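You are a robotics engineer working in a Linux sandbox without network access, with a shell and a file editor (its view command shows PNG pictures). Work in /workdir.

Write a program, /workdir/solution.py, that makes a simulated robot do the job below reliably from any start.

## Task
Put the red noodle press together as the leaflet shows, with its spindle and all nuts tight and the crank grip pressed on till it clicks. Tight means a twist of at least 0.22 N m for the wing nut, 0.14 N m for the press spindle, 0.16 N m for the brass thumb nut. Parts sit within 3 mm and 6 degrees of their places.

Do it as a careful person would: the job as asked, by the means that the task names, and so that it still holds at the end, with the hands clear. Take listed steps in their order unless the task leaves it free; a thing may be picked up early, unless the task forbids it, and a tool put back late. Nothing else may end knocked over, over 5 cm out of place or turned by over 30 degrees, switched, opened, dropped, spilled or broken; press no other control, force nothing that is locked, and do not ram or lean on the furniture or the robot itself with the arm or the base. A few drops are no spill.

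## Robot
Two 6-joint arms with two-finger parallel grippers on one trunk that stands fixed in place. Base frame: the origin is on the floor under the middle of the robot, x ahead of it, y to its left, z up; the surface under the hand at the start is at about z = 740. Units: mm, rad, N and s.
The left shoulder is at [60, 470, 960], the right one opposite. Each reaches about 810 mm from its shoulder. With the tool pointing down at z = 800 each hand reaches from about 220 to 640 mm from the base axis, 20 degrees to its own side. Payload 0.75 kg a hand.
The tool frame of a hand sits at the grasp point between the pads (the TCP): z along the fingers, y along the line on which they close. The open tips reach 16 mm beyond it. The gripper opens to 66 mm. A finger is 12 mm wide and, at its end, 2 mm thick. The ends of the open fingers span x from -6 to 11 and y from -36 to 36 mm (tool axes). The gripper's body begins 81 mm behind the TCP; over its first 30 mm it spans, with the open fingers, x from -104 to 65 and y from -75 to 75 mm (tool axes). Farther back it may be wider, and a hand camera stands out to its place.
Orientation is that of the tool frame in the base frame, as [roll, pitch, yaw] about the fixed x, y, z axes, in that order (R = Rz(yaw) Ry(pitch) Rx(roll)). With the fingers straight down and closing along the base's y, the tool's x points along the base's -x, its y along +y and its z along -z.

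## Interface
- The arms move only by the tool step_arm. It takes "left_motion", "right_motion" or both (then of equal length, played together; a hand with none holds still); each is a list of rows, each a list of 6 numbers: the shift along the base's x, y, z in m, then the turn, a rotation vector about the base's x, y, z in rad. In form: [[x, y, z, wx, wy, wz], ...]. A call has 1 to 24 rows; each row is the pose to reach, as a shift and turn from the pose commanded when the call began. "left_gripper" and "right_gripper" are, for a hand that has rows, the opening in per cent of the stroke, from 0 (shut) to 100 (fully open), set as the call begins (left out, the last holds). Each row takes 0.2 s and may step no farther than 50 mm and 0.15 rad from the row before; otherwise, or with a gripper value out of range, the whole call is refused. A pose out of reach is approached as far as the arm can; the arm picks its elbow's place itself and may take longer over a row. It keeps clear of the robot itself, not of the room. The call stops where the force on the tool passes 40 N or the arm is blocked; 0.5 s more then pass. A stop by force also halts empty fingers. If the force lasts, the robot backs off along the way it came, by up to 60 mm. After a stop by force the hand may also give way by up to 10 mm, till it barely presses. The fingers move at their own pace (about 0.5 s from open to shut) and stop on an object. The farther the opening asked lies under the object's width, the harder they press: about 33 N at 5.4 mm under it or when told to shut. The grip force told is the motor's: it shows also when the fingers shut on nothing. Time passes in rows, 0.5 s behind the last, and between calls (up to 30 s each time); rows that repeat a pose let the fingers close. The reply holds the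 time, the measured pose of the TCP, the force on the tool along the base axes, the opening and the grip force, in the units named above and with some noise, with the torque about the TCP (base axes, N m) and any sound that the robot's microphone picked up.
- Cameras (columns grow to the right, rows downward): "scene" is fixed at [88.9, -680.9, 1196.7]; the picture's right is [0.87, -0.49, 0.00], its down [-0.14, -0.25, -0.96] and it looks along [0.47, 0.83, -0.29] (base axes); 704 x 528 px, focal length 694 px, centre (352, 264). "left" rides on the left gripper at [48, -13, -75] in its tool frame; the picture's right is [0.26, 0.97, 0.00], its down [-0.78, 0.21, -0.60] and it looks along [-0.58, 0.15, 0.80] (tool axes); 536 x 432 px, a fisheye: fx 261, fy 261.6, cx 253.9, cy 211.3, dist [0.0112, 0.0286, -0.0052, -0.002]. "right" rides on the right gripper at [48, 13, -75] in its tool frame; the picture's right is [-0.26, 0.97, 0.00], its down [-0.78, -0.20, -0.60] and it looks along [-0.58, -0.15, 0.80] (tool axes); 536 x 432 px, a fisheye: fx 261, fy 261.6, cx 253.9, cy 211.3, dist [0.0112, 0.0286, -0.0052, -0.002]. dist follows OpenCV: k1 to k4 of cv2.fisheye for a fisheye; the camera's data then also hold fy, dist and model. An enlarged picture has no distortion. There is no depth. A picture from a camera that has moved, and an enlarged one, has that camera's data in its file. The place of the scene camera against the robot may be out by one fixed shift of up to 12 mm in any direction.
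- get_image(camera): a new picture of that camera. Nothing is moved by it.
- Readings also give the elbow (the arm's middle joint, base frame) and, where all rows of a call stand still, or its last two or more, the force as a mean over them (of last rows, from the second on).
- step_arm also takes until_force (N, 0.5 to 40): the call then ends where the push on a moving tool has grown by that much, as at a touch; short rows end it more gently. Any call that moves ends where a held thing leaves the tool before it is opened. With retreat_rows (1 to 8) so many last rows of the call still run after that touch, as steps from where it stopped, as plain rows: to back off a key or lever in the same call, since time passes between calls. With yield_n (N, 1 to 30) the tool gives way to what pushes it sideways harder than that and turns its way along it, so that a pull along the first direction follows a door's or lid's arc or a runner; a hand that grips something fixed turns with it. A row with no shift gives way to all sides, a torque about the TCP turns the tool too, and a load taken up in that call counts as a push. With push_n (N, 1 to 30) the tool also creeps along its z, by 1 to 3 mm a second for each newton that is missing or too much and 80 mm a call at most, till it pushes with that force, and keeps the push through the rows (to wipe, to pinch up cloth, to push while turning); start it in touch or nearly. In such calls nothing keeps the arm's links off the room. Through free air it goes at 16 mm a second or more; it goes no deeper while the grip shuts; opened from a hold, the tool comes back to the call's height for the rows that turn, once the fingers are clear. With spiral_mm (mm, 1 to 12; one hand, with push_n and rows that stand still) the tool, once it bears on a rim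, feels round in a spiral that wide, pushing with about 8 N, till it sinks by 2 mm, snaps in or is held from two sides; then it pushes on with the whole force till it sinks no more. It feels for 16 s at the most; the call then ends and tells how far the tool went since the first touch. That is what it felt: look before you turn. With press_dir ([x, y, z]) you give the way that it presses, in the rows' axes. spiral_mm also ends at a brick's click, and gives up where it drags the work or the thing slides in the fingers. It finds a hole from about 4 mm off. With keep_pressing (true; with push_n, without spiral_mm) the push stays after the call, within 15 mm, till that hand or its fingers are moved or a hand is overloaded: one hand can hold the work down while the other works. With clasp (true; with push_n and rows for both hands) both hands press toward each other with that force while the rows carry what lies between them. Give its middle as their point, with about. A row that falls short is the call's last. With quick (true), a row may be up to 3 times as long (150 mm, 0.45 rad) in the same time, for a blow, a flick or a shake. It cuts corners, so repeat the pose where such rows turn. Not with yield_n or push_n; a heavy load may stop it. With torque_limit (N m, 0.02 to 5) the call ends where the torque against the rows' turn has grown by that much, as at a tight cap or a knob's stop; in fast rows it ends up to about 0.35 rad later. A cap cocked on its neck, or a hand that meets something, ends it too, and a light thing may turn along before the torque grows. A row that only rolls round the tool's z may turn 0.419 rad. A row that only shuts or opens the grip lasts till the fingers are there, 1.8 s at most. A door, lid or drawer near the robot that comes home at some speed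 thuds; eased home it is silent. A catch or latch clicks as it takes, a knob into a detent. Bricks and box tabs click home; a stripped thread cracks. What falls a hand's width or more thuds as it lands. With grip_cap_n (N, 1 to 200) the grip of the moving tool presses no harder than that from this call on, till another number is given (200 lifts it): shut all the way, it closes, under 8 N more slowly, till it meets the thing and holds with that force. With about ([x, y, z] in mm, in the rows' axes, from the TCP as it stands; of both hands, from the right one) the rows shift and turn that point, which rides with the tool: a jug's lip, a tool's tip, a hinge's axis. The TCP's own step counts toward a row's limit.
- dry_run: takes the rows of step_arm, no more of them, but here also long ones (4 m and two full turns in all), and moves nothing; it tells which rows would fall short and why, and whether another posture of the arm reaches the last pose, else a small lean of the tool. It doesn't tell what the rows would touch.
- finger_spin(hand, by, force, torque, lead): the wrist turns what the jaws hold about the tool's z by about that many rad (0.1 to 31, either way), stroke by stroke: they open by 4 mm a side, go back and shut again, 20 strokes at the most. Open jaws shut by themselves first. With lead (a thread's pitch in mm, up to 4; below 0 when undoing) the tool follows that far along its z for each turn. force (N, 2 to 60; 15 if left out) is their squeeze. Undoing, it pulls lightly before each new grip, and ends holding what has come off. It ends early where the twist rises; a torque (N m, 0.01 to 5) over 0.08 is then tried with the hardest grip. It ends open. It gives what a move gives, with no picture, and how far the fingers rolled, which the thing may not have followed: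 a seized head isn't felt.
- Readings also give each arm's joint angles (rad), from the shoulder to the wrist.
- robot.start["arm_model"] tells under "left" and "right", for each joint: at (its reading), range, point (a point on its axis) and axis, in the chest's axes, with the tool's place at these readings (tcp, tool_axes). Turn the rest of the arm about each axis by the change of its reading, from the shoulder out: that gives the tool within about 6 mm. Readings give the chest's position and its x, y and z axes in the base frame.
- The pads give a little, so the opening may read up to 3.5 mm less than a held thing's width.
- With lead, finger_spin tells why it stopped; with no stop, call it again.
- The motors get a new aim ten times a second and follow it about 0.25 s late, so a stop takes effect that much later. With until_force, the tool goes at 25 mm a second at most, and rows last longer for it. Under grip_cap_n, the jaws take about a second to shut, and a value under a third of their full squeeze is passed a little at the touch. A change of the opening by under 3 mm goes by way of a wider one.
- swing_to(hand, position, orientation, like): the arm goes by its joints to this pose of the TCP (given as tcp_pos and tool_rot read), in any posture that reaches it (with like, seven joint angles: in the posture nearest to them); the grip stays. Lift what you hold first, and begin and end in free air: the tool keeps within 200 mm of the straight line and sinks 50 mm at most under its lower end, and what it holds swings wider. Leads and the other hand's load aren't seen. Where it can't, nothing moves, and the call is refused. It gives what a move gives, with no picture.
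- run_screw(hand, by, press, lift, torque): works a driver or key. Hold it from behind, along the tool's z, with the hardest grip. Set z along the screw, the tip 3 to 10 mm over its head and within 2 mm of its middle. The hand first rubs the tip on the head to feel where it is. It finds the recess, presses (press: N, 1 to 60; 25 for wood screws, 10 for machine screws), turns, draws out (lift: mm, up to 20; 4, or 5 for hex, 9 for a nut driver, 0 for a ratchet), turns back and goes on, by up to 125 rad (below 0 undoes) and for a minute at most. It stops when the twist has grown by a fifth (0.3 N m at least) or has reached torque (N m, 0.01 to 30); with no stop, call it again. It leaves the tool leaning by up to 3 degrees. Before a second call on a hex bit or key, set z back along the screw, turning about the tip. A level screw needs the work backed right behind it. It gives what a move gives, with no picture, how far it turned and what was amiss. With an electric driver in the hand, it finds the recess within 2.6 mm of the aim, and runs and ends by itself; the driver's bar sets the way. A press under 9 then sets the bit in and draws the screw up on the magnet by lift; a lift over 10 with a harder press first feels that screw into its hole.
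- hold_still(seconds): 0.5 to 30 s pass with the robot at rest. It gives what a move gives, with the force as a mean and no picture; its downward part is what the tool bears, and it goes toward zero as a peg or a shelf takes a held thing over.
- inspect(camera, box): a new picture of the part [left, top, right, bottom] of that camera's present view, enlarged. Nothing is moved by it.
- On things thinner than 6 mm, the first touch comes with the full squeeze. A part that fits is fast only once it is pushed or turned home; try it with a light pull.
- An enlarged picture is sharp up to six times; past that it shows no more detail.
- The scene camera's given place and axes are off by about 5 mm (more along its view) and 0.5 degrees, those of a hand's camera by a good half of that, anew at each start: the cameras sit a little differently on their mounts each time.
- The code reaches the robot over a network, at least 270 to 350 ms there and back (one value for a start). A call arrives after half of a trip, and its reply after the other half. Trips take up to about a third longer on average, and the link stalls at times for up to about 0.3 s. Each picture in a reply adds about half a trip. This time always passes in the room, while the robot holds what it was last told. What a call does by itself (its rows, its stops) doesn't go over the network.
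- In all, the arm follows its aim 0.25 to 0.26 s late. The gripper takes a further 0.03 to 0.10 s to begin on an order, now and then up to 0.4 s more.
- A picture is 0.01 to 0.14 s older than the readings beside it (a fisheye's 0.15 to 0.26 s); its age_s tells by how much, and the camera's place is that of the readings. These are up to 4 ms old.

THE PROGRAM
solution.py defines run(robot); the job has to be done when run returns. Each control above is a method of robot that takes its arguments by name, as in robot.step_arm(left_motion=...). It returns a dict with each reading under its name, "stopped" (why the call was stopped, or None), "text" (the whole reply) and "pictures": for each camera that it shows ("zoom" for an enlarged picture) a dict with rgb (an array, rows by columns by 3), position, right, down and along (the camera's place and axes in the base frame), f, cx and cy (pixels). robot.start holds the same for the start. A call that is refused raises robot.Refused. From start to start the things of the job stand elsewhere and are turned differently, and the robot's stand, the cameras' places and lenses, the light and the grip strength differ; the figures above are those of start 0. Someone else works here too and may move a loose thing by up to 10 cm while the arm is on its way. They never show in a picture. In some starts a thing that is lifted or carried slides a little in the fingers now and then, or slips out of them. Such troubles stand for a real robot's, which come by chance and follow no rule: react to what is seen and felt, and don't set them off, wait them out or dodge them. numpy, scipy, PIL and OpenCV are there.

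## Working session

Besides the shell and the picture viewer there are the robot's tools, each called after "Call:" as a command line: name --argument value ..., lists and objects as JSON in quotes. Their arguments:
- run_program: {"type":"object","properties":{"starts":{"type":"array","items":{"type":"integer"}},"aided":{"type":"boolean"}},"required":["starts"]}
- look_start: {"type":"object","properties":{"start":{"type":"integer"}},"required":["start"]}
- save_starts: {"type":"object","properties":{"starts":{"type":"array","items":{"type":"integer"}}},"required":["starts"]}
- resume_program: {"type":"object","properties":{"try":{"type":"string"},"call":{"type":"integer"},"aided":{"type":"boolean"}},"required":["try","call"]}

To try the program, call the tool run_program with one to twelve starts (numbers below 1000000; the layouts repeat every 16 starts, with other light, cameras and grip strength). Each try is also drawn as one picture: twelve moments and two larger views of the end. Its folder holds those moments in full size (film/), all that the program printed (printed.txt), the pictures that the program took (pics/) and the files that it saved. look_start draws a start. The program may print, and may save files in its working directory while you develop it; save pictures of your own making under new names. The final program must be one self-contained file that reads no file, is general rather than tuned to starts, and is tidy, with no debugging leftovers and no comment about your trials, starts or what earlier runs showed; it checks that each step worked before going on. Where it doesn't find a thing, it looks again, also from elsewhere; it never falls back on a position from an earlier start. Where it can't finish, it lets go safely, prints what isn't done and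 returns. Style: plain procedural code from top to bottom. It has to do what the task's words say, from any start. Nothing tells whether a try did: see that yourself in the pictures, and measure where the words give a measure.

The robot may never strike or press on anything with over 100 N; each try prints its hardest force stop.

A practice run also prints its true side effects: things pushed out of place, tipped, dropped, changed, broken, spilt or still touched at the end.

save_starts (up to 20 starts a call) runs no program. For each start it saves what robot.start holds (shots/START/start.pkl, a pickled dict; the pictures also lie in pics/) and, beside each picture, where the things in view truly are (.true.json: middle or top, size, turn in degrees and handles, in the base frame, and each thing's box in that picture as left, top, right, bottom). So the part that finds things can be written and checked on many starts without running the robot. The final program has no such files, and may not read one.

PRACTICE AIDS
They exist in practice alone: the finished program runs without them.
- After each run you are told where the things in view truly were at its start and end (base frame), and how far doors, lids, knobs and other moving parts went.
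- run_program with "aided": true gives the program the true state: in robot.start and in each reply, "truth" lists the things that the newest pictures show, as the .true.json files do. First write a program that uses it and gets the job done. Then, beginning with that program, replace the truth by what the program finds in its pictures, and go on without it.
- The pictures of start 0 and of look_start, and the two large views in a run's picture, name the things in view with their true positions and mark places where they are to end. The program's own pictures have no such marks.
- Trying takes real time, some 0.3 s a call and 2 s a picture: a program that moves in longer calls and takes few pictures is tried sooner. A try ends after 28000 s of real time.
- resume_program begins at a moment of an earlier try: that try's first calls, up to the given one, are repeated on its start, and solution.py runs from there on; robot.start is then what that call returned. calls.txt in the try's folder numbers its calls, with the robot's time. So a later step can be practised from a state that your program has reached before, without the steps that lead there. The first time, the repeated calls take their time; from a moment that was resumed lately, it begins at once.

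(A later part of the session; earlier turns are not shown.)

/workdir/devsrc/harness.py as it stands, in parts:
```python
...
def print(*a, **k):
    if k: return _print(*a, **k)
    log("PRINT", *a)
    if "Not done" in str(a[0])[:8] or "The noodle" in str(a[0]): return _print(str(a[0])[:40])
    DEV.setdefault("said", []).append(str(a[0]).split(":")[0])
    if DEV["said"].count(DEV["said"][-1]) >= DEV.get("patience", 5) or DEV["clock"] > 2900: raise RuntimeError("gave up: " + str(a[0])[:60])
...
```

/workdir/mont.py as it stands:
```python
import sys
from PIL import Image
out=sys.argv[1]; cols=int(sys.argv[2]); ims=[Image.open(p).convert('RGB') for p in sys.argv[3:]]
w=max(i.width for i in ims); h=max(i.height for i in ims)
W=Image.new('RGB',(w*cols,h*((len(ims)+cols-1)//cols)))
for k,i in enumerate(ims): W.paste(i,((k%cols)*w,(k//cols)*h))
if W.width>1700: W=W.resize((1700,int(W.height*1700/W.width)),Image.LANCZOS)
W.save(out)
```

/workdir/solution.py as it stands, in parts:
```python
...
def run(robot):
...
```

Call:
run_program --starts '[190,191,192,193,194,195,196,197,198,199,200,201]'

```text
start 190: the program ran to its end; ended at 1839 s after 866 calls; force stops 0; side effects: none; picture: runs/035_start190/film.png
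truly, at the start (base frame, mm): blue catch sieve middle [321.0, -40.0, 748.0], turned -13.0 degrees; brass noodle die middle [307.0, 114.0, 754.0], turned -149.0 degrees; orange sealing ring middle [408.0, 130.0, 743.0], turned 138.0 degrees; steel dough barrel middle [499.0, 219.0, 777.0], turned 122.0 degrees; white piston middle [600.0, 146.0, 757.0], turned -8.0 degrees; red cross head middle [374.0, 240.0, 750.0], turned 3.0 degrees; black hand wheel middle [567.0, -135.0, 755.0], turned 24.0 degrees; wing nut middle [346.0, -186.0, 751.0], turned -125.0 degrees; wing nut middle [458.0, -90.0, 751.0], turned 171.0 degrees; press spindle middle [451.0, -168.0, 811.0], turned -90.0 degrees; brass thumb nut middle [403.0, -73.0, 750.0], turned -74.0 degrees; wooden crank grip middle [416.0, -218.0, 758.0], turned -12.0 degrees; green cracker tub middle [331.0, -277.0, 774.0], turned -101.0 degrees; blue cracker tub middle [426.0, -277.0, 774.0], turned -83.0 degrees; red cracker tub middle [331.0, -365.0, 774.0], turned -110.0 degrees; yellow cracker tub middle [426.0, -365.0, 774.0], turned -92.0 degrees
truly, at the end (base frame, mm): blue catch sieve middle [485.0, 29.0, 756.0], turned -91.0 degrees; brass noodle die middle [512.0, 27.0, 820.0], turned 24.0 degrees; orange sealing ring middle [512.0, 26.0, 825.0], turned 88.0 degrees; steel dough barrel middle [512.0, 26.0, 866.0], turned 73.0 degrees; white piston middle [511.0, 25.0, 901.0], turned -27.0 degrees; red cross head middle [511.0, 26.0, 950.0], turned 90.0 degrees; black hand wheel middle [511.0, 26.0, 1033.0], turned -48.0 degrees; wing nut middle [511.0, 85.0, 967.0], turned -38.0 degrees; wing nut middle [511.0, -31.0, 967.0], turned -124.0 degrees; press spindle middle [511.0, 26.0, 987.0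], turned 38.0 degrees; brass thumb nut middle [511.0, 26.0, 1050.0], turned -54.0 degrees; wooden crank grip middle [538.0, -4.0, 1047.0], turned -169.0 degrees; red cracker tub middle [331.0, -365.0, 774.0], turned -110.0 degrees; brown carton left bottom flap middle [324.0, -510.0, 748.0], turned to 0.0 degrees (shut 90.0, open 0.0); brown carton front bottom flap middle [320.0, -545.0, 742.0], turned to 0.0 degrees (shut 90.0, open 0.0); yellow cracker tub middle [426.0, -365.0, 774.0], turned -92.0 degrees
truly, parts that move: brown carton left bottom flap turns from 90 (shut) to 0 (open) degrees: 0 at the start, 0 to 0 on the way, 0 at the end; brown carton front bottom flap turns from 90 (shut) to 0 (open) degrees: 0 at the start, 0 to 0 on the way, 0 at the end
The noodle press is put together.

start 191: the program ran to its end; ended at 1503 s after 537 calls; force stops 0; side effects: none; picture: runs/035_start191/film.png
truly, at the start (base frame, mm): blue catch sieve middle [389.0, 189.0, 748.0], turned -94.0 degrees; brass noodle die middle [350.0, 383.0, 754.0], turned 54.0 degrees; orange sealing ring middle [567.0, 395.0, 743.0], turned -163.0 degrees; steel dough barrel middle [621.0, 177.0, 777.0], turned 7.0 degrees; white piston middle [466.0, 340.0, 757.0], turned -42.0 degrees; red cross head middle [635.0, 305.0, 750.0], turned 89.0 degrees; black hand wheel middle [583.0, 44.0, 755.0], turned 147.0 degrees; wing nut middle [313.0, 79.0, 751.0], turned 80.0 degrees; wing nut middle [560.0, -47.0, 751.0], turned 164.0 degrees; press spindle middle [451.0, -18.0, 811.0], turned -90.0 degrees; brass thumb nut middle [411.0, 111.0, 750.0], turned -172.0 degrees; wooden crank grip middle [286.0, 166.0, 758.0], turned -164.0 degrees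; green cracker tub middle [331.0, -127.0, 774.0], turned -101.0 degrees; blue cracker tub middle [426.0, -127.0, 774.0], turned -83.0 degrees; red cracker tub middle [331.0, -215.0, 774.0], turned -110.0 degrees; yellow cracker tub middle [426.0, -215.0, 774.0], turned -92.0 degrees
truly, at the end (base frame, mm): blue catch sieve middle [485.0, 176.0, 756.0], turned -90.0 degrees; brass noodle die middle [512.0, 176.0, 820.0], turned -57.0 degrees; orange sealing ring middle [512.0, 177.0, 825.0], turned 146.0 degrees; steel dough barrel middle [512.0, 176.0, 866.0], turned 86.0 degrees; white piston middle [512.0, 175.0, 901.0], turned -32.0 degrees; red cross head middle [512.0, 176.0, 950.0], turned 90.0 degrees; black hand wheel middle [583.0, 44.0, 755.0], turned 147.0 degrees; wing nut middle [511.0, 235.0, 967.0], turned 133.0 degrees; wing nut middle [525.0, -69.0, 751.0], turned 150.0 degrees; press spindle middle [493.0, -49.0, 752.0], turned 117.0 degrees; brass thumb nut middle [411.0, 111.0, 750.0], turned -172.0 degrees; wooden crank grip middle [286.0, 166.0, 758.0], turned -164.0 degrees; brown carton back bottom flap middle [320.0, -545.0, 751.0], turned to 0.0 degrees (shut 90.0, open 0.0); brown carton front bottom flap middle [320.0, -395.0, 742.0], turned to 0.0 degrees (shut 90.0, open 0.0); brown carton left bottom flap middle [324.0, -360.0, 748.0], turned to 0.0 degrees (shut 90.0, open 0.0); brown carton back wall middle [406.0, -545.0, 751.0], turned to 178.0 degrees (shut 90.0, open 0.0)
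truly, parts that move: brown carton back bottom flap turns from 90 (shut) to 0 (open) degrees: 0 at the start, 0 to 0 on the way, 0 at the end; brown carton front bottom flap turns from 90 (shut) to 0 (open) degrees: 0 at the start, 0 to 0 on the way, 0 at the end; brown carton left bottom flap turns from 90 (shut) to 0 (open) degrees: 0 at the start, 0 to 0 on the way, 0 at the end; brown carton back wall turns from 90 (shut) to 0 (open) degrees: 178 at the start, 178 to 178 on the way, 178 at the end
wing nut 2: the wing nut isn't seen where it was raked
wing nut 2: the wing nut isn't found
wing nut 2: the wing nut isn't seen where it was raked
wing nut 2: the spindle doesn't go back into its block
wing nut 2: the wing nut isn't found
wing nut 2: the wing nut isn't seen where it was raked
wing nut 2: the wing nut isn't found
wing nut 2: the wing nut isn't seen where it was raked
wing nut 2: the spindle doesn't go back into its block
wing nut 2: the spindle doesn't go back into its block
wing nut 2: the wing nut isn't found
wing nut 2: the wing nut isn't seen where it was raked
the spindle doesn't go back into its block
Not done: wing nut 2, spindle, wheel, thumb nut, crank grip

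start 192: the program ran to its end; ended at 1827 s after 889 calls; force stops 0; side effects: none; picture: runs/035_start192/film.png
truly, at the start (base frame, mm): blue catch sieve middle [325.0, 10.0, 748.0], turned -79.0 degrees; brass noodle die middle [335.0, 213.0, 754.0], turned -142.0 degrees; orange sealing ring middle [622.0, 35.0, 743.0], turned -49.0 degrees; steel dough barrel middle [520.0, 233.0, 777.0], turned -99.0 degrees; white piston middle [522.0, 313.0, 757.0], turned 45.0 degrees; red cross head middle [341.0, 312.0, 750.0], turned 2.0 degrees; black hand wheel middle [558.0, -96.0, 755.0], turned 12.0 degrees; wing nut middle [432.0, 132.0, 751.0], turned 20.0 degrees; wing nut middle [448.0, -55.0, 751.0], turned -21.0 degrees; press spindle middle [451.0, -118.0, 811.0], turned -90.0 degrees; brass thumb nut middle [410.0, 203.0, 750.0], turned 5.0 degrees; wooden crank grip middle [269.0, 251.0, 758.0], turned 124.0 degrees; green cracker tub middle [331.0, -227.0, 774.0], turned -101.0 degrees; blue cracker tub middle [426.0, -227.0, 774.0], turned -83.0 degrees; red cracker tub middle [331.0, -315.0, 774.0], turned -110.0 degrees; yellow cracker tub middle [426.0, -315.0, 774.0], turned -92.0 degrees
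truly, at the end (base frame, mm): blue catch sieve middle [485.0, 76.0, 756.0], turned -90.0 degrees; brass noodle die middle [512.0, 78.0, 820.0], turned 16.0 degrees; orange sealing ring middle [512.0, 78.0, 825.0], turned -129.0 degrees; steel dough barrel middle [512.0, 78.0, 866.0], turned -134.0 degrees; white piston middle [512.0, 78.0, 901.0], turned -63.0 degrees; red cross head middle [512.0, 77.0, 950.0], turned 90.0 degrees; black hand wheel middle [512.0, 77.0, 1033.0], turned -68.0 degrees; wing nut middle [511.0, 19.0, 967.0], turned -30.0 degrees; wing nut middle [511.0, 135.0, 967.0], turned -24.0 degrees; press spindle middle [512.0, 77.0, 987.0], turned -71.0 degrees; brass thumb nut middle [512.0, 77.0, 1050.0], turned 155.0 degrees; wooden crank grip middle [527.0, 39.0, 1047.0], turned -144.0 degrees; brown carton left bottom flap middle [324.0, -460.0, 748.0], turned to 0.0 degrees (shut 90.0, open 0.0); brown carton front bottom flap middle [320.0, -495.0, 742.0], turned to 0.0 degrees (shut 90.0, open 0.0); red cracker tub middle [331.0, -315.0, 774.0], turned -110.0 degrees; brown carton left wall middle [406.0, -460.0, 748.0], turned to 2.0 degrees (shut 90.0, open 0.0)
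truly, parts that move: brown carton left bottom flap turns from 90 (shut) to 0 (open) degrees: 0 at the start, 0 to 0 on the way, 0 at the end; brown carton front bottom flap turns from 90 (shut) to 0 (open) degrees: 0 at the start, 0 to 0 on the way, 0 at the end; brown carton left wall turns from 90 (shut) to 0 (open) degrees: 2 at the start, 2 to 2 on the way, 2 at the end
The noodle press is put together.

start 193: the program ran to its end; ended at 2098 s after 971 calls; force stops 0; side effects: none; picture: runs/035_start193/film.png
truly, at the start (base frame, mm): blue catch sieve middle [335.0, -55.0, 749.0], turned -3.0 degrees; brass noodle die middle [425.0, 70.0, 754.0], turned 25.0 degrees; orange sealing ring middle [249.0, 127.0, 743.0], turned -136.0 degrees; steel dough barrel middle [550.0, 162.0, 777.0], turned 57.0 degrees; white piston middle [621.0, 53.0, 757.0], turned -17.0 degrees; red cross head middle [335.0, 204.0, 750.0], turned 1.0 degrees; black hand wheel middle [577.0, -208.0, 755.0], turned -122.0 degrees; wing nut middle [310.0, -156.0, 751.0], turned -51.0 degrees; wing nut middle [335.0, 51.0, 751.0], turned 131.0 degrees; press spindle middle [451.0, -218.0, 811.0], turned -90.0 degrees; brass thumb nut middle [409.0, -108.0, 750.0], turned 55.0 degrees; wooden crank grip middle [624.0, 136.0, 758.0], turned 84.0 degrees; green cracker tub middle [331.0, -327.0, 774.0], turned -101.0 degrees; blue cracker tub middle [426.0, -327.0, 774.0], turned -83.0 degrees; red cracker tub middle [331.0, -415.0, 774.0], turned -110.0 degrees; yellow cracker tub middle [426.0, -415.0, 774.0], turned -92.0 degrees
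truly, at the end (base frame, mm): blue catch sieve middle [485.0, -22.0, 756.0], turned -90.0 degrees; brass noodle die middle [512.0, -22.0, 820.0], turned -1.0 degrees; orange sealing ring middle [512.0, -22.0, 825.0], turned 104.0 degrees; steel dough barrel middle [512.0, -23.0, 866.0], turned 36.0 degrees; white piston middle [511.0, -23.0, 901.0], turned 34.0 degrees; red cross head middle [511.0, -23.0, 950.0], turned 90.0 degrees; black hand wheel middle [511.0, -23.0, 1033.0], turned -49.0 degrees; wing nut middle [511.0, 35.0, 967.0], turned -34.0 degrees; wing nut middle [511.0, -81.0, 967.0], turned -34.0 degrees; press spindle middle [511.0, -23.0, 987.0], turned -136.0 degrees; brass thumb nut middle [511.0, -23.0, 1050.0], turned 163.0 degrees; wooden crank grip middle [538.0, -53.0, 1047.0], turned 126.0 degrees; red cracker tub middle [331.0, -415.0, 774.0], turned -110.0 degrees; green cracker tub middle [331.0, -327.0, 774.0], turned -101.0 degrees; yellow cracker tub middle [426.0, -415.0, 774.0], turned -92.0 degrees; brown carton left bottom flap middle [324.0, -560.0, 748.0], turned to 0.0 degrees (shut 90.0, open 0.0)
truly, parts that move: brown carton left bottom flap turns from 90 (shut) to 0 (open) degrees: 0 at the start, 0 to 0 on the way, 0 at the end
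piston: the left hand was stopped: stopped in row 4 (left hand): the held thing left the tool; the commanded pose is now the measured one
The noodle press is put together.

start 194: the program ran to its end; ended at 1972 s after 941 calls; force stops 0; side effects: none; picture: runs/035_start194/film.png
truly, at the start (base frame, mm): blue catch sieve middle [359.0, -6.0, 748.0], turned -80.0 degrees; brass noodle die middle [313.0, 191.0, 754.0], turned -10.0 degrees; orange sealing ring middle [383.0, 97.0, 743.0], turned 42.0 degrees; steel dough barrel middle [602.0, 260.0, 777.0], turned -154.0 degrees; white piston middle [453.0, 250.0, 757.0], turned -32.0 degrees; red cross head middle [329.0, 283.0, 750.0], turned -2.0 degrees; black hand wheel middle [541.0, -111.0, 755.0], turned 162.0 degrees; wing nut middle [318.0, -130.0, 751.0], turned 100.0 degrees; wing nut middle [642.0, 40.0, 751.0], turned 51.0 degrees; press spindle middle [451.0, -118.0, 811.0], turned -90.0 degrees; brass thumb nut middle [593.0, 186.0, 750.0], turned -60.0 degrees; wooden crank grip middle [457.0, -49.0, 758.0], turned 103.0 degrees; green cracker tub middle [331.0, -227.0, 774.0], turned -101.0 degrees; blue cracker tub middle [426.0, -227.0, 774.0], turned -83.0 degrees; red cracker tub middle [331.0, -315.0, 774.0], turned -110.0 degrees; yellow cracker tub middle [426.0, -315.0, 774.0], turned -92.0 degrees
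truly, at the end (base frame, mm): blue catch sieve middle [485.0, 75.0, 756.0], turned -90.0 degrees; brass noodle die middle [512.0, 77.0, 820.0], turned -81.0 degrees; orange sealing ring middle [512.0, 76.0, 825.0], turned 1.0 degrees; steel dough barrel middle [512.0, 76.0, 866.0], turned -164.0 degrees; white piston middle [513.0, 76.0, 901.0], turned -133.0 degrees; red cross head middle [512.0, 76.0, 950.0], turned -90.0 degrees; black hand wheel middle [512.0, 76.0, 1033.0], turned 113.0 degrees; wing nut middle [511.0, 135.0, 967.0], turned 134.0 degrees; wing nut middle [511.0, 19.0, 967.0], turned 30.0 degrees; press spindle middle [512.0, 76.0, 987.0], turned -62.0 degrees; brass thumb nut middle [512.0, 76.0, 1050.0], turned -49.0 degrees; wooden crank grip middle [496.0, 114.0, 1047.0], turned 86.0 degrees; brown carton left bottom flap middle [324.0, -460.0, 748.0], turned to 0.0 degrees (shut 90.0, open 0.0); brown carton front bottom flap middle [320.0, -495.0, 742.0], turned to 0.0 degrees (shut 90.0, open 0.0); red cracker tub middle [331.0, -315.0, 774.0], turned -110.0 degrees; brown carton left wall middle [406.0, -460.0, 748.0], turned to 2.0 degrees (shut 90.0, open 0.0)
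truly, parts that move: brown carton left bottom flap turns from 90 (shut) to 0 (open) degrees: 0 at the start, 0 to 0 on the way, 0 at the end; brown carton front bottom flap turns from 90 (shut) to 0 (open) degrees: 0 at the start, 0 to 0 on the way, 0 at the end; brown carton left wall turns from 90 (shut) to 0 (open) degrees: 2 at the start, 2 to 2 on the way, 2 at the end
The noodle press is put together.

start 195: the program ran to its end; ended at 2165 s after 1082 calls; force stops 0; side effects: none; picture: runs/035_start195/film.png
truly, at the start (base frame, mm): blue catch sieve middle [322.0, 3.0, 748.0], turned 99.0 degrees; brass noodle die middle [308.0, 105.0, 754.0], turned -147.0 degrees; orange sealing ring middle [442.0, 127.0, 743.0], turned -91.0 degrees; steel dough barrel middle [348.0, -140.0, 777.0], turned 115.0 degrees; white piston middle [621.0, 18.0, 757.0], turned -139.0 degrees; red cross head middle [568.0, 155.0, 750.0], turned -153.0 degrees; black hand wheel middle [596.0, -220.0, 755.0], turned -89.0 degrees; wing nut middle [633.0, -71.0, 751.0], turned -170.0 degrees; wing nut middle [322.0, -200.0, 751.0], turned -180.0 degrees; press spindle middle [451.0, -218.0, 811.0], turned -90.0 degrees; brass thumb nut middle [432.0, 25.0, 750.0], turned 90.0 degrees; wooden crank grip middle [421.0, -117.0, 758.0], turned 154.0 degrees; green cracker tub middle [331.0, -327.0, 774.0], turned -101.0 degrees; blue cracker tub middle [426.0, -327.0, 774.0], turned -83.0 degrees; red cracker tub middle [331.0, -415.0, 774.0], turned -110.0 degrees; yellow cracker tub middle [426.0, -415.0, 774.0], turned -92.0 degrees
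truly, at the end (base frame, mm): blue catch sieve middle [485.0, -21.0, 756.0], turned -91.0 degrees; brass noodle die middle [512.0, -23.0, 820.0], turned 103.0 degrees; orange sealing ring middle [512.0, -23.0, 825.0], turned -134.0 degrees; steel dough barrel middle [512.0, -23.0, 866.0], turned 175.0 degrees; white piston middle [513.0, -23.0, 901.0], turned -80.0 degrees; red cross head middle [511.0, -22.0, 950.0], turned 90.0 degrees; black hand wheel middle [511.0, -22.0, 1033.0], turned -135.0 degrees; wing nut middle [511.0, -81.0, 967.0], turned -148.0 degrees; wing nut middle [511.0, 35.0, 967.0], turned -117.0 degrees; press spindle middle [511.0, -22.0, 987.0], turned -136.0 degrees; brass thumb nut middle [511.0, -22.0, 1050.0], turned 175.0 degrees; wooden crank grip middle [483.0, -51.0, 1047.0], turned -110.0 degrees; red cracker tub middle [331.0, -415.0, 774.0], turned -110.0 degrees; green cracker tub middle [331.0, -327.0, 774.0], turned -101.0 degrees; yellow cracker tub middle [426.0, -415.0, 774.0], turned -92.0 degrees; brown carton left bottom flap middle [324.0, -560.0, 748.0], turned to 0.0 degrees (shut 90.0, open 0.0)
truly, parts that move: brown carton left bottom flap turns from 90 (shut) to 0 (open) degrees: 0 at the start, 0 to 0 on the way, 0 at the end
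The noodle press is put together.

start 196: the program ran to its end; ended at 1976 s after 1007 calls; force stops 0; side effects: none; picture: runs/035_start196/film.png
truly, at the start (base frame, mm): blue catch sieve middle [305.0, 82.0, 748.0], turned 17.0 degrees; brass noodle die middle [642.0, 143.0, 754.0], turned 156.0 degrees; orange sealing ring middle [410.0, 54.0, 743.0], turned 30.0 degrees; steel dough barrel middle [587.0, 230.0, 777.0], turned 95.0 degrees; white piston middle [493.0, 176.0, 757.0], turned 33.0 degrees; red cross head middle [455.0, 259.0, 750.0], turned 7.0 degrees; black hand wheel middle [613.0, -159.0, 755.0], turned 117.0 degrees; wing nut middle [375.0, -127.0, 751.0], turned -96.0 degrees; wing nut middle [488.0, -94.0, 751.0], turned -84.0 degrees; press spindle middle [501.0, -168.0, 811.0], turned -90.0 degrees; brass thumb nut middle [423.0, -54.0, 750.0], turned 53.0 degrees; wooden crank grip middle [399.0, -195.0, 758.0], turned -68.0 degrees; green cracker tub middle [381.0, -277.0, 774.0], turned -101.0 degrees; blue cracker tub middle [476.0, -277.0, 774.0], turned -83.0 degrees; red cracker tub middle [381.0, -365.0, 774.0], turned -110.0 degrees; yellow cracker tub middle [476.0, -365.0, 774.0], turned -92.0 degrees
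truly, at the end (base frame, mm): blue catch sieve middle [535.0, 25.0, 756.0], turned -89.0 degrees; brass noodle die middle [562.0, 27.0, 820.0], turned -165.0 degrees; orange sealing ring middle [562.0, 27.0, 825.0], turned 1.0 degrees; steel dough barrel middle [562.0, 26.0, 866.0], turned 55.0 degrees; white piston middle [561.0, 26.0, 901.0], turned -27.0 degrees; red cross head middle [561.0, 28.0, 950.0], turned -90.0 degrees; black hand wheel middle [561.0, 28.0, 1033.0], turned -122.0 degrees; wing nut middle [561.0, -31.0, 967.0], turned 9.0 degrees; press spindle middle [561.0, 28.0, 987.0], turned -127.0 degrees; brass thumb nut middle [561.0, 28.0, 1050.0], turned 51.0 degrees; wooden crank grip middle [540.0, -6.0, 1047.0], turned 48.0 degrees; red cracker tub middle [381.0, -365.0, 774.0], turned -110.0 degrees; brown carton left bottom flap middle [374.0, -510.0, 748.0], turned to 0.0 degrees (shut 90.0, open 0.0); brown carton front bottom flap middle [370.0, -545.0, 742.0], turned to 0.0 degrees (shut 90.0, open 0.0); green cracker tub middle [381.0, -277.0, 774.0], turned -101.0 degrees; brown carton left wall middle [456.0, -510.0, 748.0], turned to 2.0 degrees (shut 90.0, open 0.0)
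truly, parts that move: brown carton left bottom flap turns from 90 (shut) to 0 (open) degrees: 0 at the start, 0 to 0 on the way, 0 at the end; brown carton front bottom flap turns from 90 (shut) to 0 (open) degrees: 0 at the start, 0 to 0 on the way, 0 at the end; brown carton left wall turns from 90 (shut) to 0 (open) degrees: 2 at the start, 2 to 2 on the way, 2 at the end
The noodle press is put together.

start 197: the program ran to its end; ended at 1866 s after 954 calls; force stops 0; side effects: none; picture: runs/035_start197/film.png
truly, at the start (base frame, mm): blue catch sieve middle [343.0, 90.0, 748.0], turned -16.0 degrees; brass noodle die middle [318.0, 219.0, 754.0], turned 157.0 degrees; orange sealing ring middle [640.0, 144.0, 743.0], turned -172.0 degrees; steel dough barrel middle [490.0, 242.0, 777.0], turned 75.0 degrees; white piston middle [395.0, 201.0, 757.0], turned -179.0 degrees; red cross head middle [350.0, 305.0, 750.0], turned 1.0 degrees; black hand wheel middle [622.0, -61.0, 755.0], turned 30.0 degrees; wing nut middle [361.0, -31.0, 751.0], turned 151.0 degrees; wing nut middle [439.0, 95.0, 751.0], turned 160.0 degrees; press spindle middle [451.0, -118.0, 811.0], turned -90.0 degrees; brass thumb nut middle [633.0, 78.0, 750.0], turned -107.0 degrees; wooden crank grip middle [450.0, -56.0, 758.0], turned 18.0 degrees; green cracker tub middle [331.0, -227.0, 774.0], turned -101.0 degrees; blue cracker tub middle [426.0, -227.0, 774.0], turned -83.0 degrees; red cracker tub middle [331.0, -315.0, 774.0], turned -110.0 degrees; yellow cracker tub middle [426.0, -315.0, 774.0], turned -92.0 degrees
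truly, at the end (base frame, mm): blue catch sieve middle [485.0, 76.0, 756.0], turned -89.0 degrees; brass noodle die middle [512.0, 77.0, 820.0], turned 88.0 degrees; orange sealing ring middle [512.0, 76.0, 825.0], turned -111.0 degrees; steel dough barrel middle [512.0, 76.0, 866.0], turned 45.0 degrees; white piston middle [513.0, 76.0, 901.0], turned -148.0 degrees; red cross head middle [512.0, 76.0, 950.0], turned -90.0 degrees; black hand wheel middle [512.0, 76.0, 1033.0], turned -52.0 degrees; wing nut middle [511.0, 19.0, 967.0], turned 134.0 degrees; wing nut middle [511.0, 135.0, 967.0], turned 119.0 degrees; press spindle middle [512.0, 76.0, 987.0], turned -52.0 degrees; brass thumb nut middle [512.0, 76.0, 1050.0], turned -44.0 degrees; wooden crank grip middle [537.0, 44.0, 1047.0], turned 87.0 degrees; brown carton left bottom flap middle [324.0, -460.0, 748.0], turned to 0.0 degrees (shut 90.0, open 0.0); brown carton front bottom flap middle [320.0, -495.0, 742.0], turned to 0.0 degrees (shut 90.0, open 0.0); red cracker tub middle [331.0, -315.0, 774.0], turned -110.0 degrees; brown carton left wall middle [406.0, -460.0, 748.0], turned to 2.0 degrees (shut 90.0, open 0.0)
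truly, parts that move: brown carton left bottom flap turns from 90 (shut) to 0 (open) degrees: 0 at the start, 0 to 0 on the way, 0 at the end; brown carton front bottom flap turns from 90 (shut) to 0 (open) degrees: 0 at the start, 0 to 0 on the way, 0 at the end; brown carton left wall turns from 90 (shut) to 0 (open) degrees: 2 at the start, 2 to 2 on the way, 2 at the end
sieve: the wing nut was no longer where it had been
The noodle press is put together.

start 198: the program ran to its end; ended at 1913 s after 920 calls; force stops 0; side effects: none; picture: runs/035_start198/film.png
truly, at the start (base frame, mm): blue catch sieve middle [347.0, 53.0, 749.0], turned -19.0 degrees; brass noodle die middle [336.0, 193.0, 754.0], turned -88.0 degrees; orange sealing ring middle [334.0, 310.0, 743.0], turned -149.0 degrees; steel dough barrel middle [423.0, 231.0, 777.0], turned 47.0 degrees; white piston middle [601.0, 194.0, 757.0], turned 89.0 degrees; red cross head middle [259.0, 272.0, 750.0], turned 87.0 degrees; black hand wheel middle [592.0, -104.0, 755.0], turned 163.0 degrees; wing nut middle [311.0, -148.0, 751.0], turned -58.0 degrees; wing nut middle [430.0, -38.0, 751.0], turned 108.0 degrees; press spindle middle [451.0, -118.0, 811.0], turned -90.0 degrees; brass thumb nut middle [311.0, -61.0, 750.0], turned -41.0 degrees; wooden crank grip middle [605.0, 19.0, 758.0], turned -7.0 degrees; green cracker tub middle [331.0, -227.0, 774.0], turned -101.0 degrees; blue cracker tub middle [426.0, -227.0, 774.0], turned -83.0 degrees; red cracker tub middle [331.0, -315.0, 774.0], turned -110.0 degrees; yellow cracker tub middle [426.0, -315.0, 774.0], turned -92.0 degrees
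truly, at the end (base frame, mm): blue catch sieve middle [485.0, 76.0, 756.0], turned -90.0 degrees; brass noodle die middle [512.0, 77.0, 820.0], turned -158.0 degrees; orange sealing ring middle [512.0, 77.0, 825.0], turned -46.0 degrees; steel dough barrel middle [512.0, 78.0, 866.0], turned -173.0 degrees; white piston middle [513.0, 78.0, 901.0], turned 79.0 degrees; red cross head middle [511.0, 77.0, 950.0], turned -90.0 degrees; black hand wheel middle [511.0, 77.0, 1033.0], turned -50.0 degrees; wing nut middle [511.0, 19.0, 967.0], turned -36.0 degrees; wing nut middle [511.0, 135.0, 967.0], turned 29.0 degrees; press spindle middle [511.0, 77.0, 987.0], turned -52.0 degrees; brass thumb nut middle [511.0, 77.0, 1050.0], turned 87.0 degrees; wooden crank grip middle [537.0, 46.0, 1047.0], turned -5.0 degrees; brown carton left bottom flap middle [324.0, -460.0, 748.0], turned to 0.0 degrees (shut 90.0, open 0.0); brown carton front bottom flap middle [320.0, -495.0, 742.0], turned to 0.0 degrees (shut 90.0, open 0.0); red cracker tub middle [331.0, -315.0, 774.0], turned -110.0 degrees; brown carton left wall middle [406.0, -460.0, 748.0], turned to 2.0 degrees (shut 90.0, open 0.0)
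truly, parts that move: brown carton left bottom flap turns from 90 (shut) to 0 (open) degrees: 0 at the start, 0 to 0 on the way, 0 at the end; brown carton front bottom flap turns from 90 (shut) to 0 (open) degrees: 0 at the start, 0 to 0 on the way, 0 at the end; brown carton left wall turns from 90 (shut) to 0 (open) degrees: 2 at the start, 2 to 2 on the way, 2 at the end
The noodle press is put together.

start 199: the program ran to its end; ended at 2160 s after 1050 calls; force stops 0; side effects: none; picture: runs/035_start199/film.png
truly, at the start (base frame, mm): blue catch sieve middle [308.0, 15.0, 748.0], turned 15.0 degrees; brass noodle die middle [412.0, -33.0, 754.0], turned -111.0 degrees; orange sealing ring middle [455.0, 210.0, 743.0], turned -80.0 degrees; steel dough barrel middle [587.0, 229.0, 777.0], turned 49.0 degrees; white piston middle [466.0, 295.0, 757.0], turned -134.0 degrees; red cross head middle [306.0, 257.0, 750.0], turned 122.0 degrees; black hand wheel middle [544.0, -118.0, 755.0], turned 68.0 degrees; wing nut middle [377.0, -129.0, 751.0], turned -79.0 degrees; wing nut middle [397.0, 121.0, 751.0], turned -48.0 degrees; press spindle middle [451.0, -118.0, 811.0], turned -90.0 degrees; brass thumb nut middle [611.0, 68.0, 750.0], turned 41.0 degrees; wooden crank grip middle [306.0, 161.0, 758.0], turned -85.0 degrees; green cracker tub middle [331.0, -227.0, 774.0], turned -101.0 degrees; blue cracker tub middle [426.0, -227.0, 774.0], turned -83.0 degrees; red cracker tub middle [331.0, -315.0, 774.0], turned -110.0 degrees; yellow cracker tub middle [426.0, -315.0, 774.0], turned -92.0 degrees
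truly, at the end (base frame, mm): blue catch sieve middle [485.0, 75.0, 756.0], turned -90.0 degrees; brass noodle die middle [512.0, 77.0, 820.0], turned -112.0 degrees; orange sealing ring middle [512.0, 77.0, 825.0], turned -91.0 degrees; steel dough barrel middle [512.0, 76.0, 866.0], turned 108.0 degrees; white piston middle [511.0, 76.0, 901.0], turned 116.0 degrees; red cross head middle [511.0, 78.0, 950.0], turned -90.0 degrees; black hand wheel middle [511.0, 78.0, 1033.0], turned 167.0 degrees; wing nut middle [511.0, 135.0, 967.0], turned -52.0 degrees; wing nut middle [511.0, 19.0, 967.0], turned -8.0 degrees; press spindle middle [511.0, 78.0, 987.0], turned -104.0 degrees; brass thumb nut middle [511.0, 78.0, 1050.0], turned 16.0 degrees; wooden crank grip middle [472.0, 87.0, 1047.0], turned 28.0 degrees; brown carton left bottom flap middle [324.0, -460.0, 748.0], turned to 0.0 degrees (shut 90.0, open 0.0); brown carton front bottom flap middle [320.0, -495.0, 742.0], turned to 0.0 degrees (shut 90.0, open 0.0); red cracker tub middle [331.0, -315.0, 774.0], turned -110.0 degrees; brown carton left wall middle [406.0, -460.0, 748.0], turned to 2.0 degrees (shut 90.0, open 0.0)
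truly, parts that move: brown carton left bottom flap turns from 90 (shut) to 0 (open) degrees: 0 at the start, 0 to 0 on the way, 0 at the end; brown carton front bottom flap turns from 90 (shut) to 0 (open) degrees: 0 at the start, 0 to 0 on the way, 0 at the end; brown carton left wall turns from 90 (shut) to 0 (open) degrees: 2 at the start, 2 to 2 on the way, 2 at the end
spindle: the thumb nut has shifted in the fingers
spindle: the spindle has shifted in the fingers
The noodle press is put together.

start 200: the program ran to its end; ended at 1765 s after 758 calls; force stops 0; side effects: none; picture: runs/035_start200/film.png
truly, at the start (base frame, mm): blue catch sieve middle [303.0, 156.0, 749.0], turned 9.0 degrees; brass noodle die middle [308.0, 284.0, 754.0], turned 88.0 degrees; orange sealing ring middle [402.0, 171.0, 743.0], turned -64.0 degrees; steel dough barrel middle [597.0, 312.0, 777.0], turned -160.0 degrees; white piston middle [619.0, 423.0, 757.0], turned 126.0 degrees; red cross head middle [359.0, 362.0, 750.0], turned -12.0 degrees; black hand wheel middle [591.0, -20.0, 755.0], turned -172.0 degrees; wing nut middle [596.0, 165.0, 751.0], turned -99.0 degrees; wing nut middle [385.0, 261.0, 751.0], turned -132.0 degrees; press spindle middle [451.0, -18.0, 811.0], turned -90.0 degrees; brass thumb nut middle [370.0, 26.0, 750.0], turned -54.0 degrees; wooden crank grip middle [380.0, -34.0, 758.0], turned 65.0 degrees; green cracker tub middle [331.0, -127.0, 774.0], turned -101.0 degrees; blue cracker tub middle [426.0, -127.0, 774.0], turned -83.0 degrees; red cracker tub middle [331.0, -215.0, 774.0], turned -110.0 degrees; yellow cracker tub middle [426.0, -215.0, 774.0], turned -92.0 degrees
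truly, at the end (base frame, mm): blue catch sieve middle [485.0, 176.0, 756.0], turned -90.0 degrees; brass noodle die middle [512.0, 177.0, 820.0], turned -112.0 degrees; orange sealing ring middle [512.0, 176.0, 825.0], turned 35.0 degrees; steel dough barrel middle [512.0, 176.0, 866.0], turned -79.0 degrees; white piston middle [513.0, 176.0, 901.0], turned 15.0 degrees; red cross head middle [512.0, 176.0, 950.0], turned -90.0 degrees; black hand wheel middle [512.0, 176.0, 1033.0], turned 98.0 degrees; wing nut middle [511.0, 119.0, 967.0], turned -65.0 degrees; wing nut middle [511.0, 235.0, 967.0], turned 129.0 degrees; press spindle middle [512.0, 176.0, 987.0], turned -83.0 degrees; brass thumb nut middle [512.0, 176.0, 1050.0], turned 62.0 degrees; wooden crank grip middle [506.0, 216.0, 1047.0], turned 44.0 degrees; brown carton back bottom flap middle [320.0, -545.0, 751.0], turned to 0.0 degrees (shut 90.0, open 0.0); brown carton front bottom flap middle [320.0, -395.0, 742.0], turned to 0.0 degrees (shut 90.0, open 0.0); brown carton left bottom flap middle [324.0, -360.0, 748.0], turned to 0.0 degrees (shut 90.0, open 0.0); brown carton back wall middle [406.0, -545.0, 751.0], turned to 178.0 degrees (shut 90.0, open 0.0)
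truly, parts that move: brown carton back bottom flap turns from 90 (shut) to 0 (open) degrees: 0 at the start, 0 to 0 on the way, 0 at the end; brown carton front bottom flap turns from 90 (shut) to 0 (open) degrees: 0 at the start, 0 to 0 on the way, 0 at the end; brown carton left bottom flap turns from 90 (shut) to 0 (open) degrees: 0 at the start, 0 to 0 on the way, 0 at the end; brown carton back wall turns from 90 (shut) to 0 (open) degrees: 178 at the start, 178 to 178 on the way, 178 at the end
The noodle press is put together.

start 201: the program ran to its end; ended at 1762 s after 765 calls; force stops 0; side effects: none; picture: runs/035_start201/film.png
truly, at the start (base frame, mm): blue catch sieve middle [302.0, 239.0, 748.0], turned -171.0 degrees; brass noodle die middle [403.0, 291.0, 754.0], turned 151.0 degrees; orange sealing ring middle [602.0, 195.0, 743.0], turned -28.0 degrees; steel dough barrel middle [620.0, 306.0, 777.0], turned 113.0 degrees; white piston middle [541.0, 330.0, 757.0], turned -77.0 degrees; red cross head middle [370.0, 388.0, 750.0], turned -17.0 degrees; black hand wheel middle [561.0, 16.0, 755.0], turned -19.0 degrees; wing nut middle [289.0, 47.0, 751.0], turned 50.0 degrees; wing nut middle [381.0, 114.0, 751.0], turned -41.0 degrees; press spindle middle [451.0, -18.0, 811.0], turned -90.0 degrees; brass thumb nut middle [345.0, -21.0, 750.0], turned -4.0 degrees; wooden crank grip middle [366.0, 64.0, 758.0], turned -42.0 degrees; green cracker tub middle [331.0, -127.0, 774.0], turned -101.0 degrees; blue cracker tub middle [426.0, -127.0, 774.0], turned -83.0 degrees; red cracker tub middle [331.0, -215.0, 774.0], turned -110.0 degrees; yellow cracker tub middle [426.0, -215.0, 774.0], turned -92.0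 degrees
truly, at the end (base frame, mm): blue catch sieve middle [485.0, 177.0, 756.0], turned -90.0 degrees; brass noodle die middle [511.0, 176.0, 820.0], turned -68.0 degrees; orange sealing ring middle [510.0, 176.0, 825.0], turned 45.0 degrees; steel dough barrel middle [511.0, 176.0, 866.0], turned -157.0 degrees; white piston middle [511.0, 176.0, 901.0], turned -77.0 degrees; red cross head middle [511.0, 178.0, 950.0], turned -90.0 degrees; black hand wheel middle [511.0, 178.0, 1033.0], turned -170.0 degrees; wing nut middle [511.0, 235.0, 967.0], turned 115.0 degrees; wing nut middle [511.0, 119.0, 967.0], turned -47.0 degrees; press spindle middle [511.0, 178.0, 987.0], turned -82.0 degrees; brass thumb nut middle [511.0, 178.0, 1050.0], turned 18.0 degrees; wooden crank grip middle [471.0, 171.0, 1047.0], turned -93.0 degrees; brown carton back bottom flap middle [320.0, -545.0, 751.0], turned to 0.0 degrees (shut 90.0, open 0.0); brown carton front bottom flap middle [320.0, -395.0, 742.0], turned to 0.0 degrees (shut 90.0, open 0.0); brown carton left bottom flap middle [324.0, -360.0, 748.0], turned to 0.0 degrees (shut 90.0, open 0.0); brown carton back wall middle [406.0, -545.0, 751.0], turned to 178.0 degrees (shut 90.0, open 0.0)
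truly, parts that move: brown carton back bottom flap turns from 90 (shut) to 0 (open) degrees: 0 at the start, 0 to 0 on the way, 0 at the end; brown carton front bottom flap turns from 90 (shut) to 0 (open) degrees: 0 at the start, 0 to 0 on the way, 0 at the end; brown carton left bottom flap turns from 90 (shut) to 0 (open) degrees: 0 at the start, 0 to 0 on the way, 0 at the end; brown carton back wall turns from 90 (shut) to 0 (open) degrees: 178 at the start, 178 to 178 on the way, 178 at the end
ring: the spindle doesn't go back into its block
ring: the ring sits askew in the fingers
The noodle press is put together.
```

```bash
cd /workdir; cmp solution.py solution_035.py && echo same; python3 - <<'E'
import json,glob,numpy as np,subprocess
def seeing(run,pt):
    fs=sorted(glob.glob('/workdir/runs/%s/pics/*_zoom.json'%run),key=lambda f:int(f.split('/')[-1].split('_')[0])); out=[]
    for f in fs:
        d=json.load(open(f)); p=np.array(pt)-d['position']; z=p@d['along']
        u=d['f']*(p@d['right'])/z+d['cx']; v=d['f']*(p@d['down'])/z+d['cy']
        if z>0 and 40<u<490 and 40<v<490: out.append(f[:-5]+'.png')
    return out,[f[:-5]+'.png' for f in fs]
a,_=seeing('035_start196',(561,85,967.)); b,al=seeing('035_start191',(525,-69,751.))
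pick=a[-3:]+b[-4:]+al[-2:]; print([p.split('/')[-1] for p in pick])
subprocess.run(['python3','mont.py','/tmp/a.png','3']+pick)
E
```

```text
same
['769_zoom.png', '1054_zoom.png', '1067_zoom.png', '571_zoom.png', '573_zoom.png', '576_zoom.png', '578_zoom.png', '576_zoom.png', '578_zoom.png']
```

View /tmp/a.png

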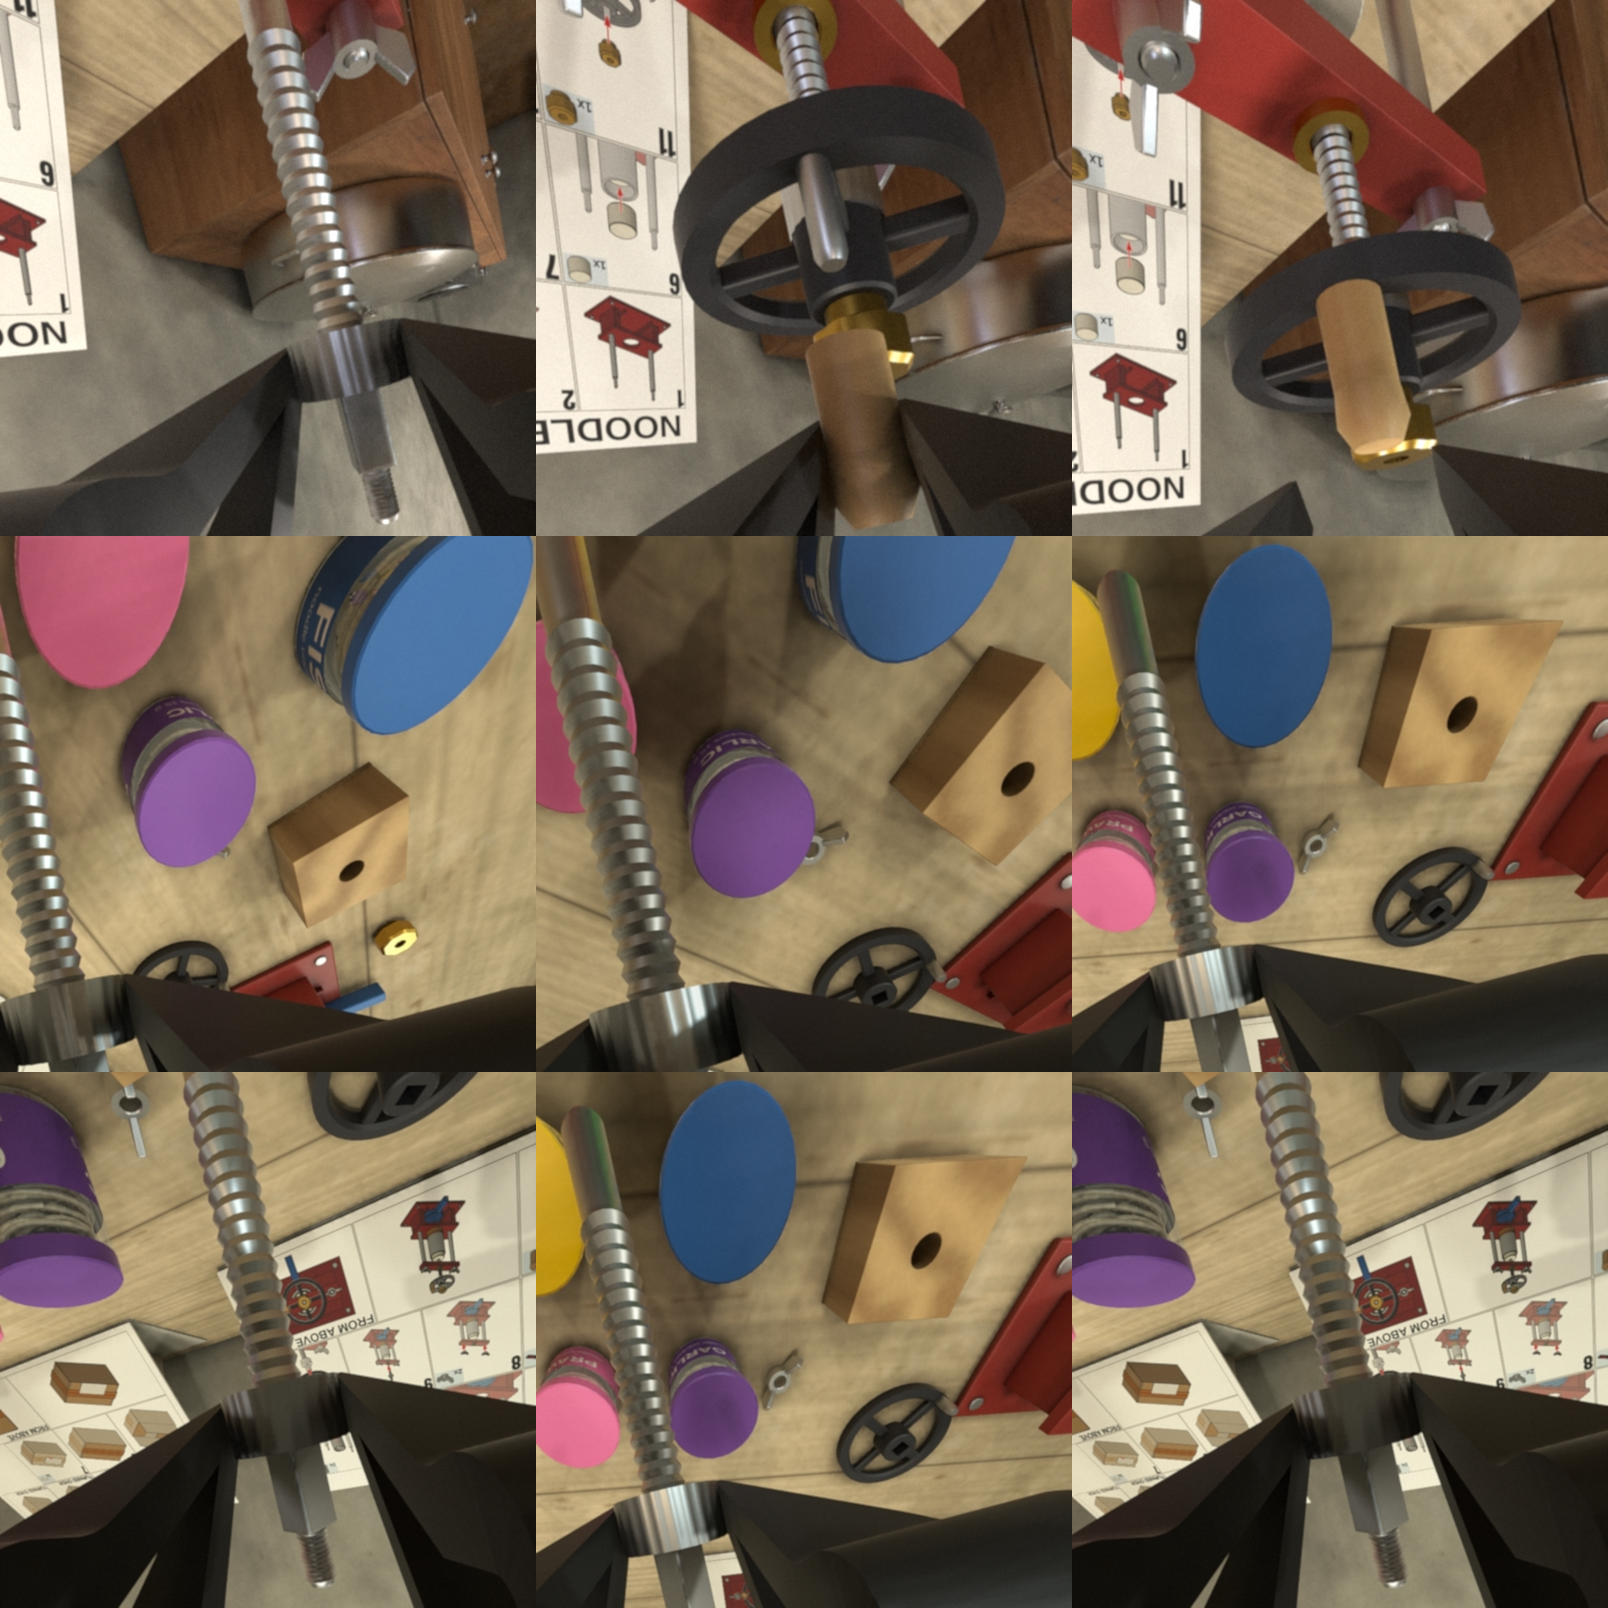

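View /workdir/runs/035_start191/film.png

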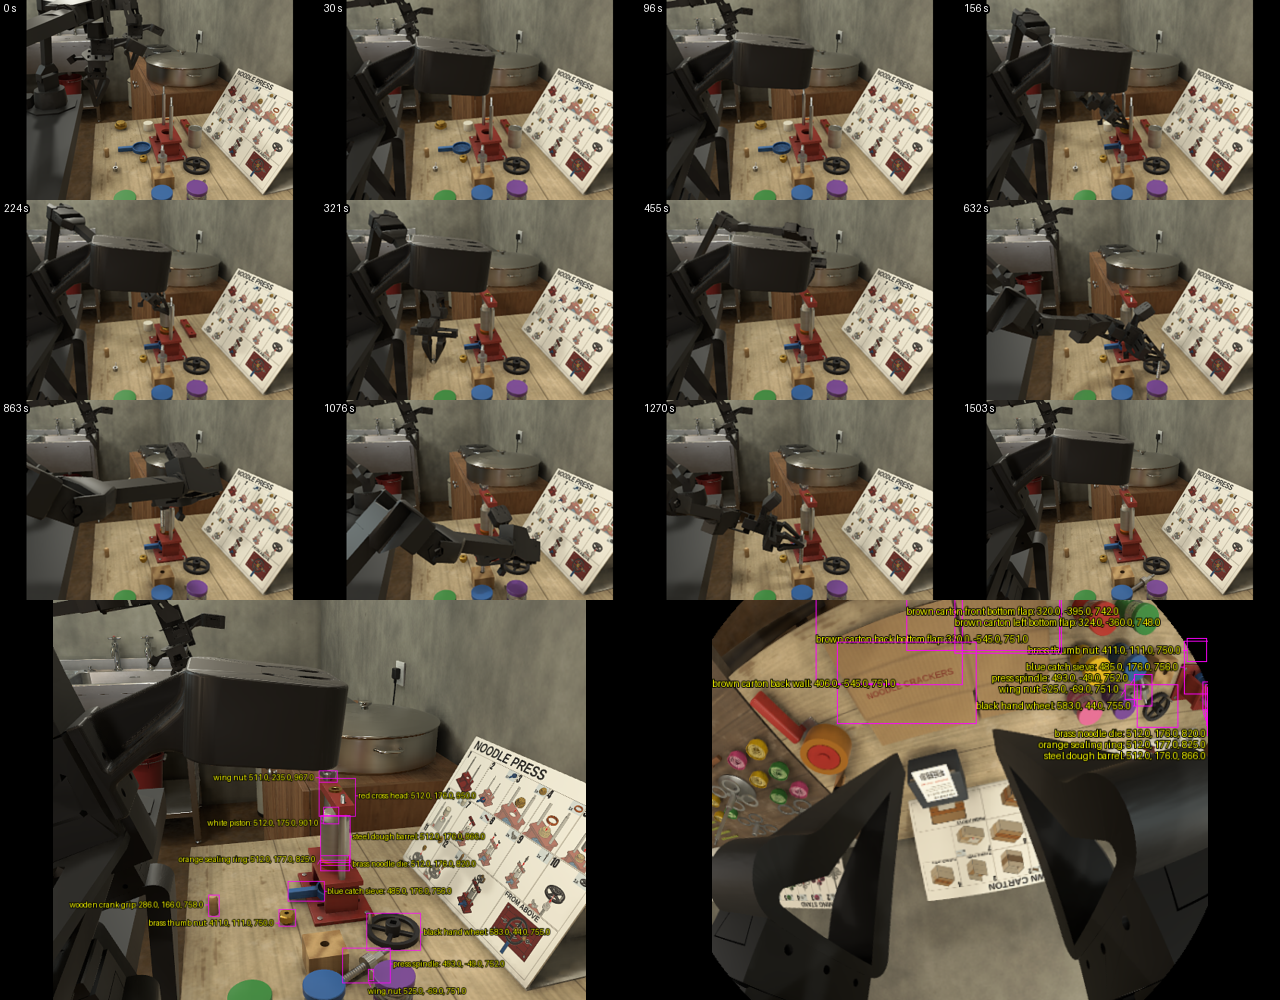

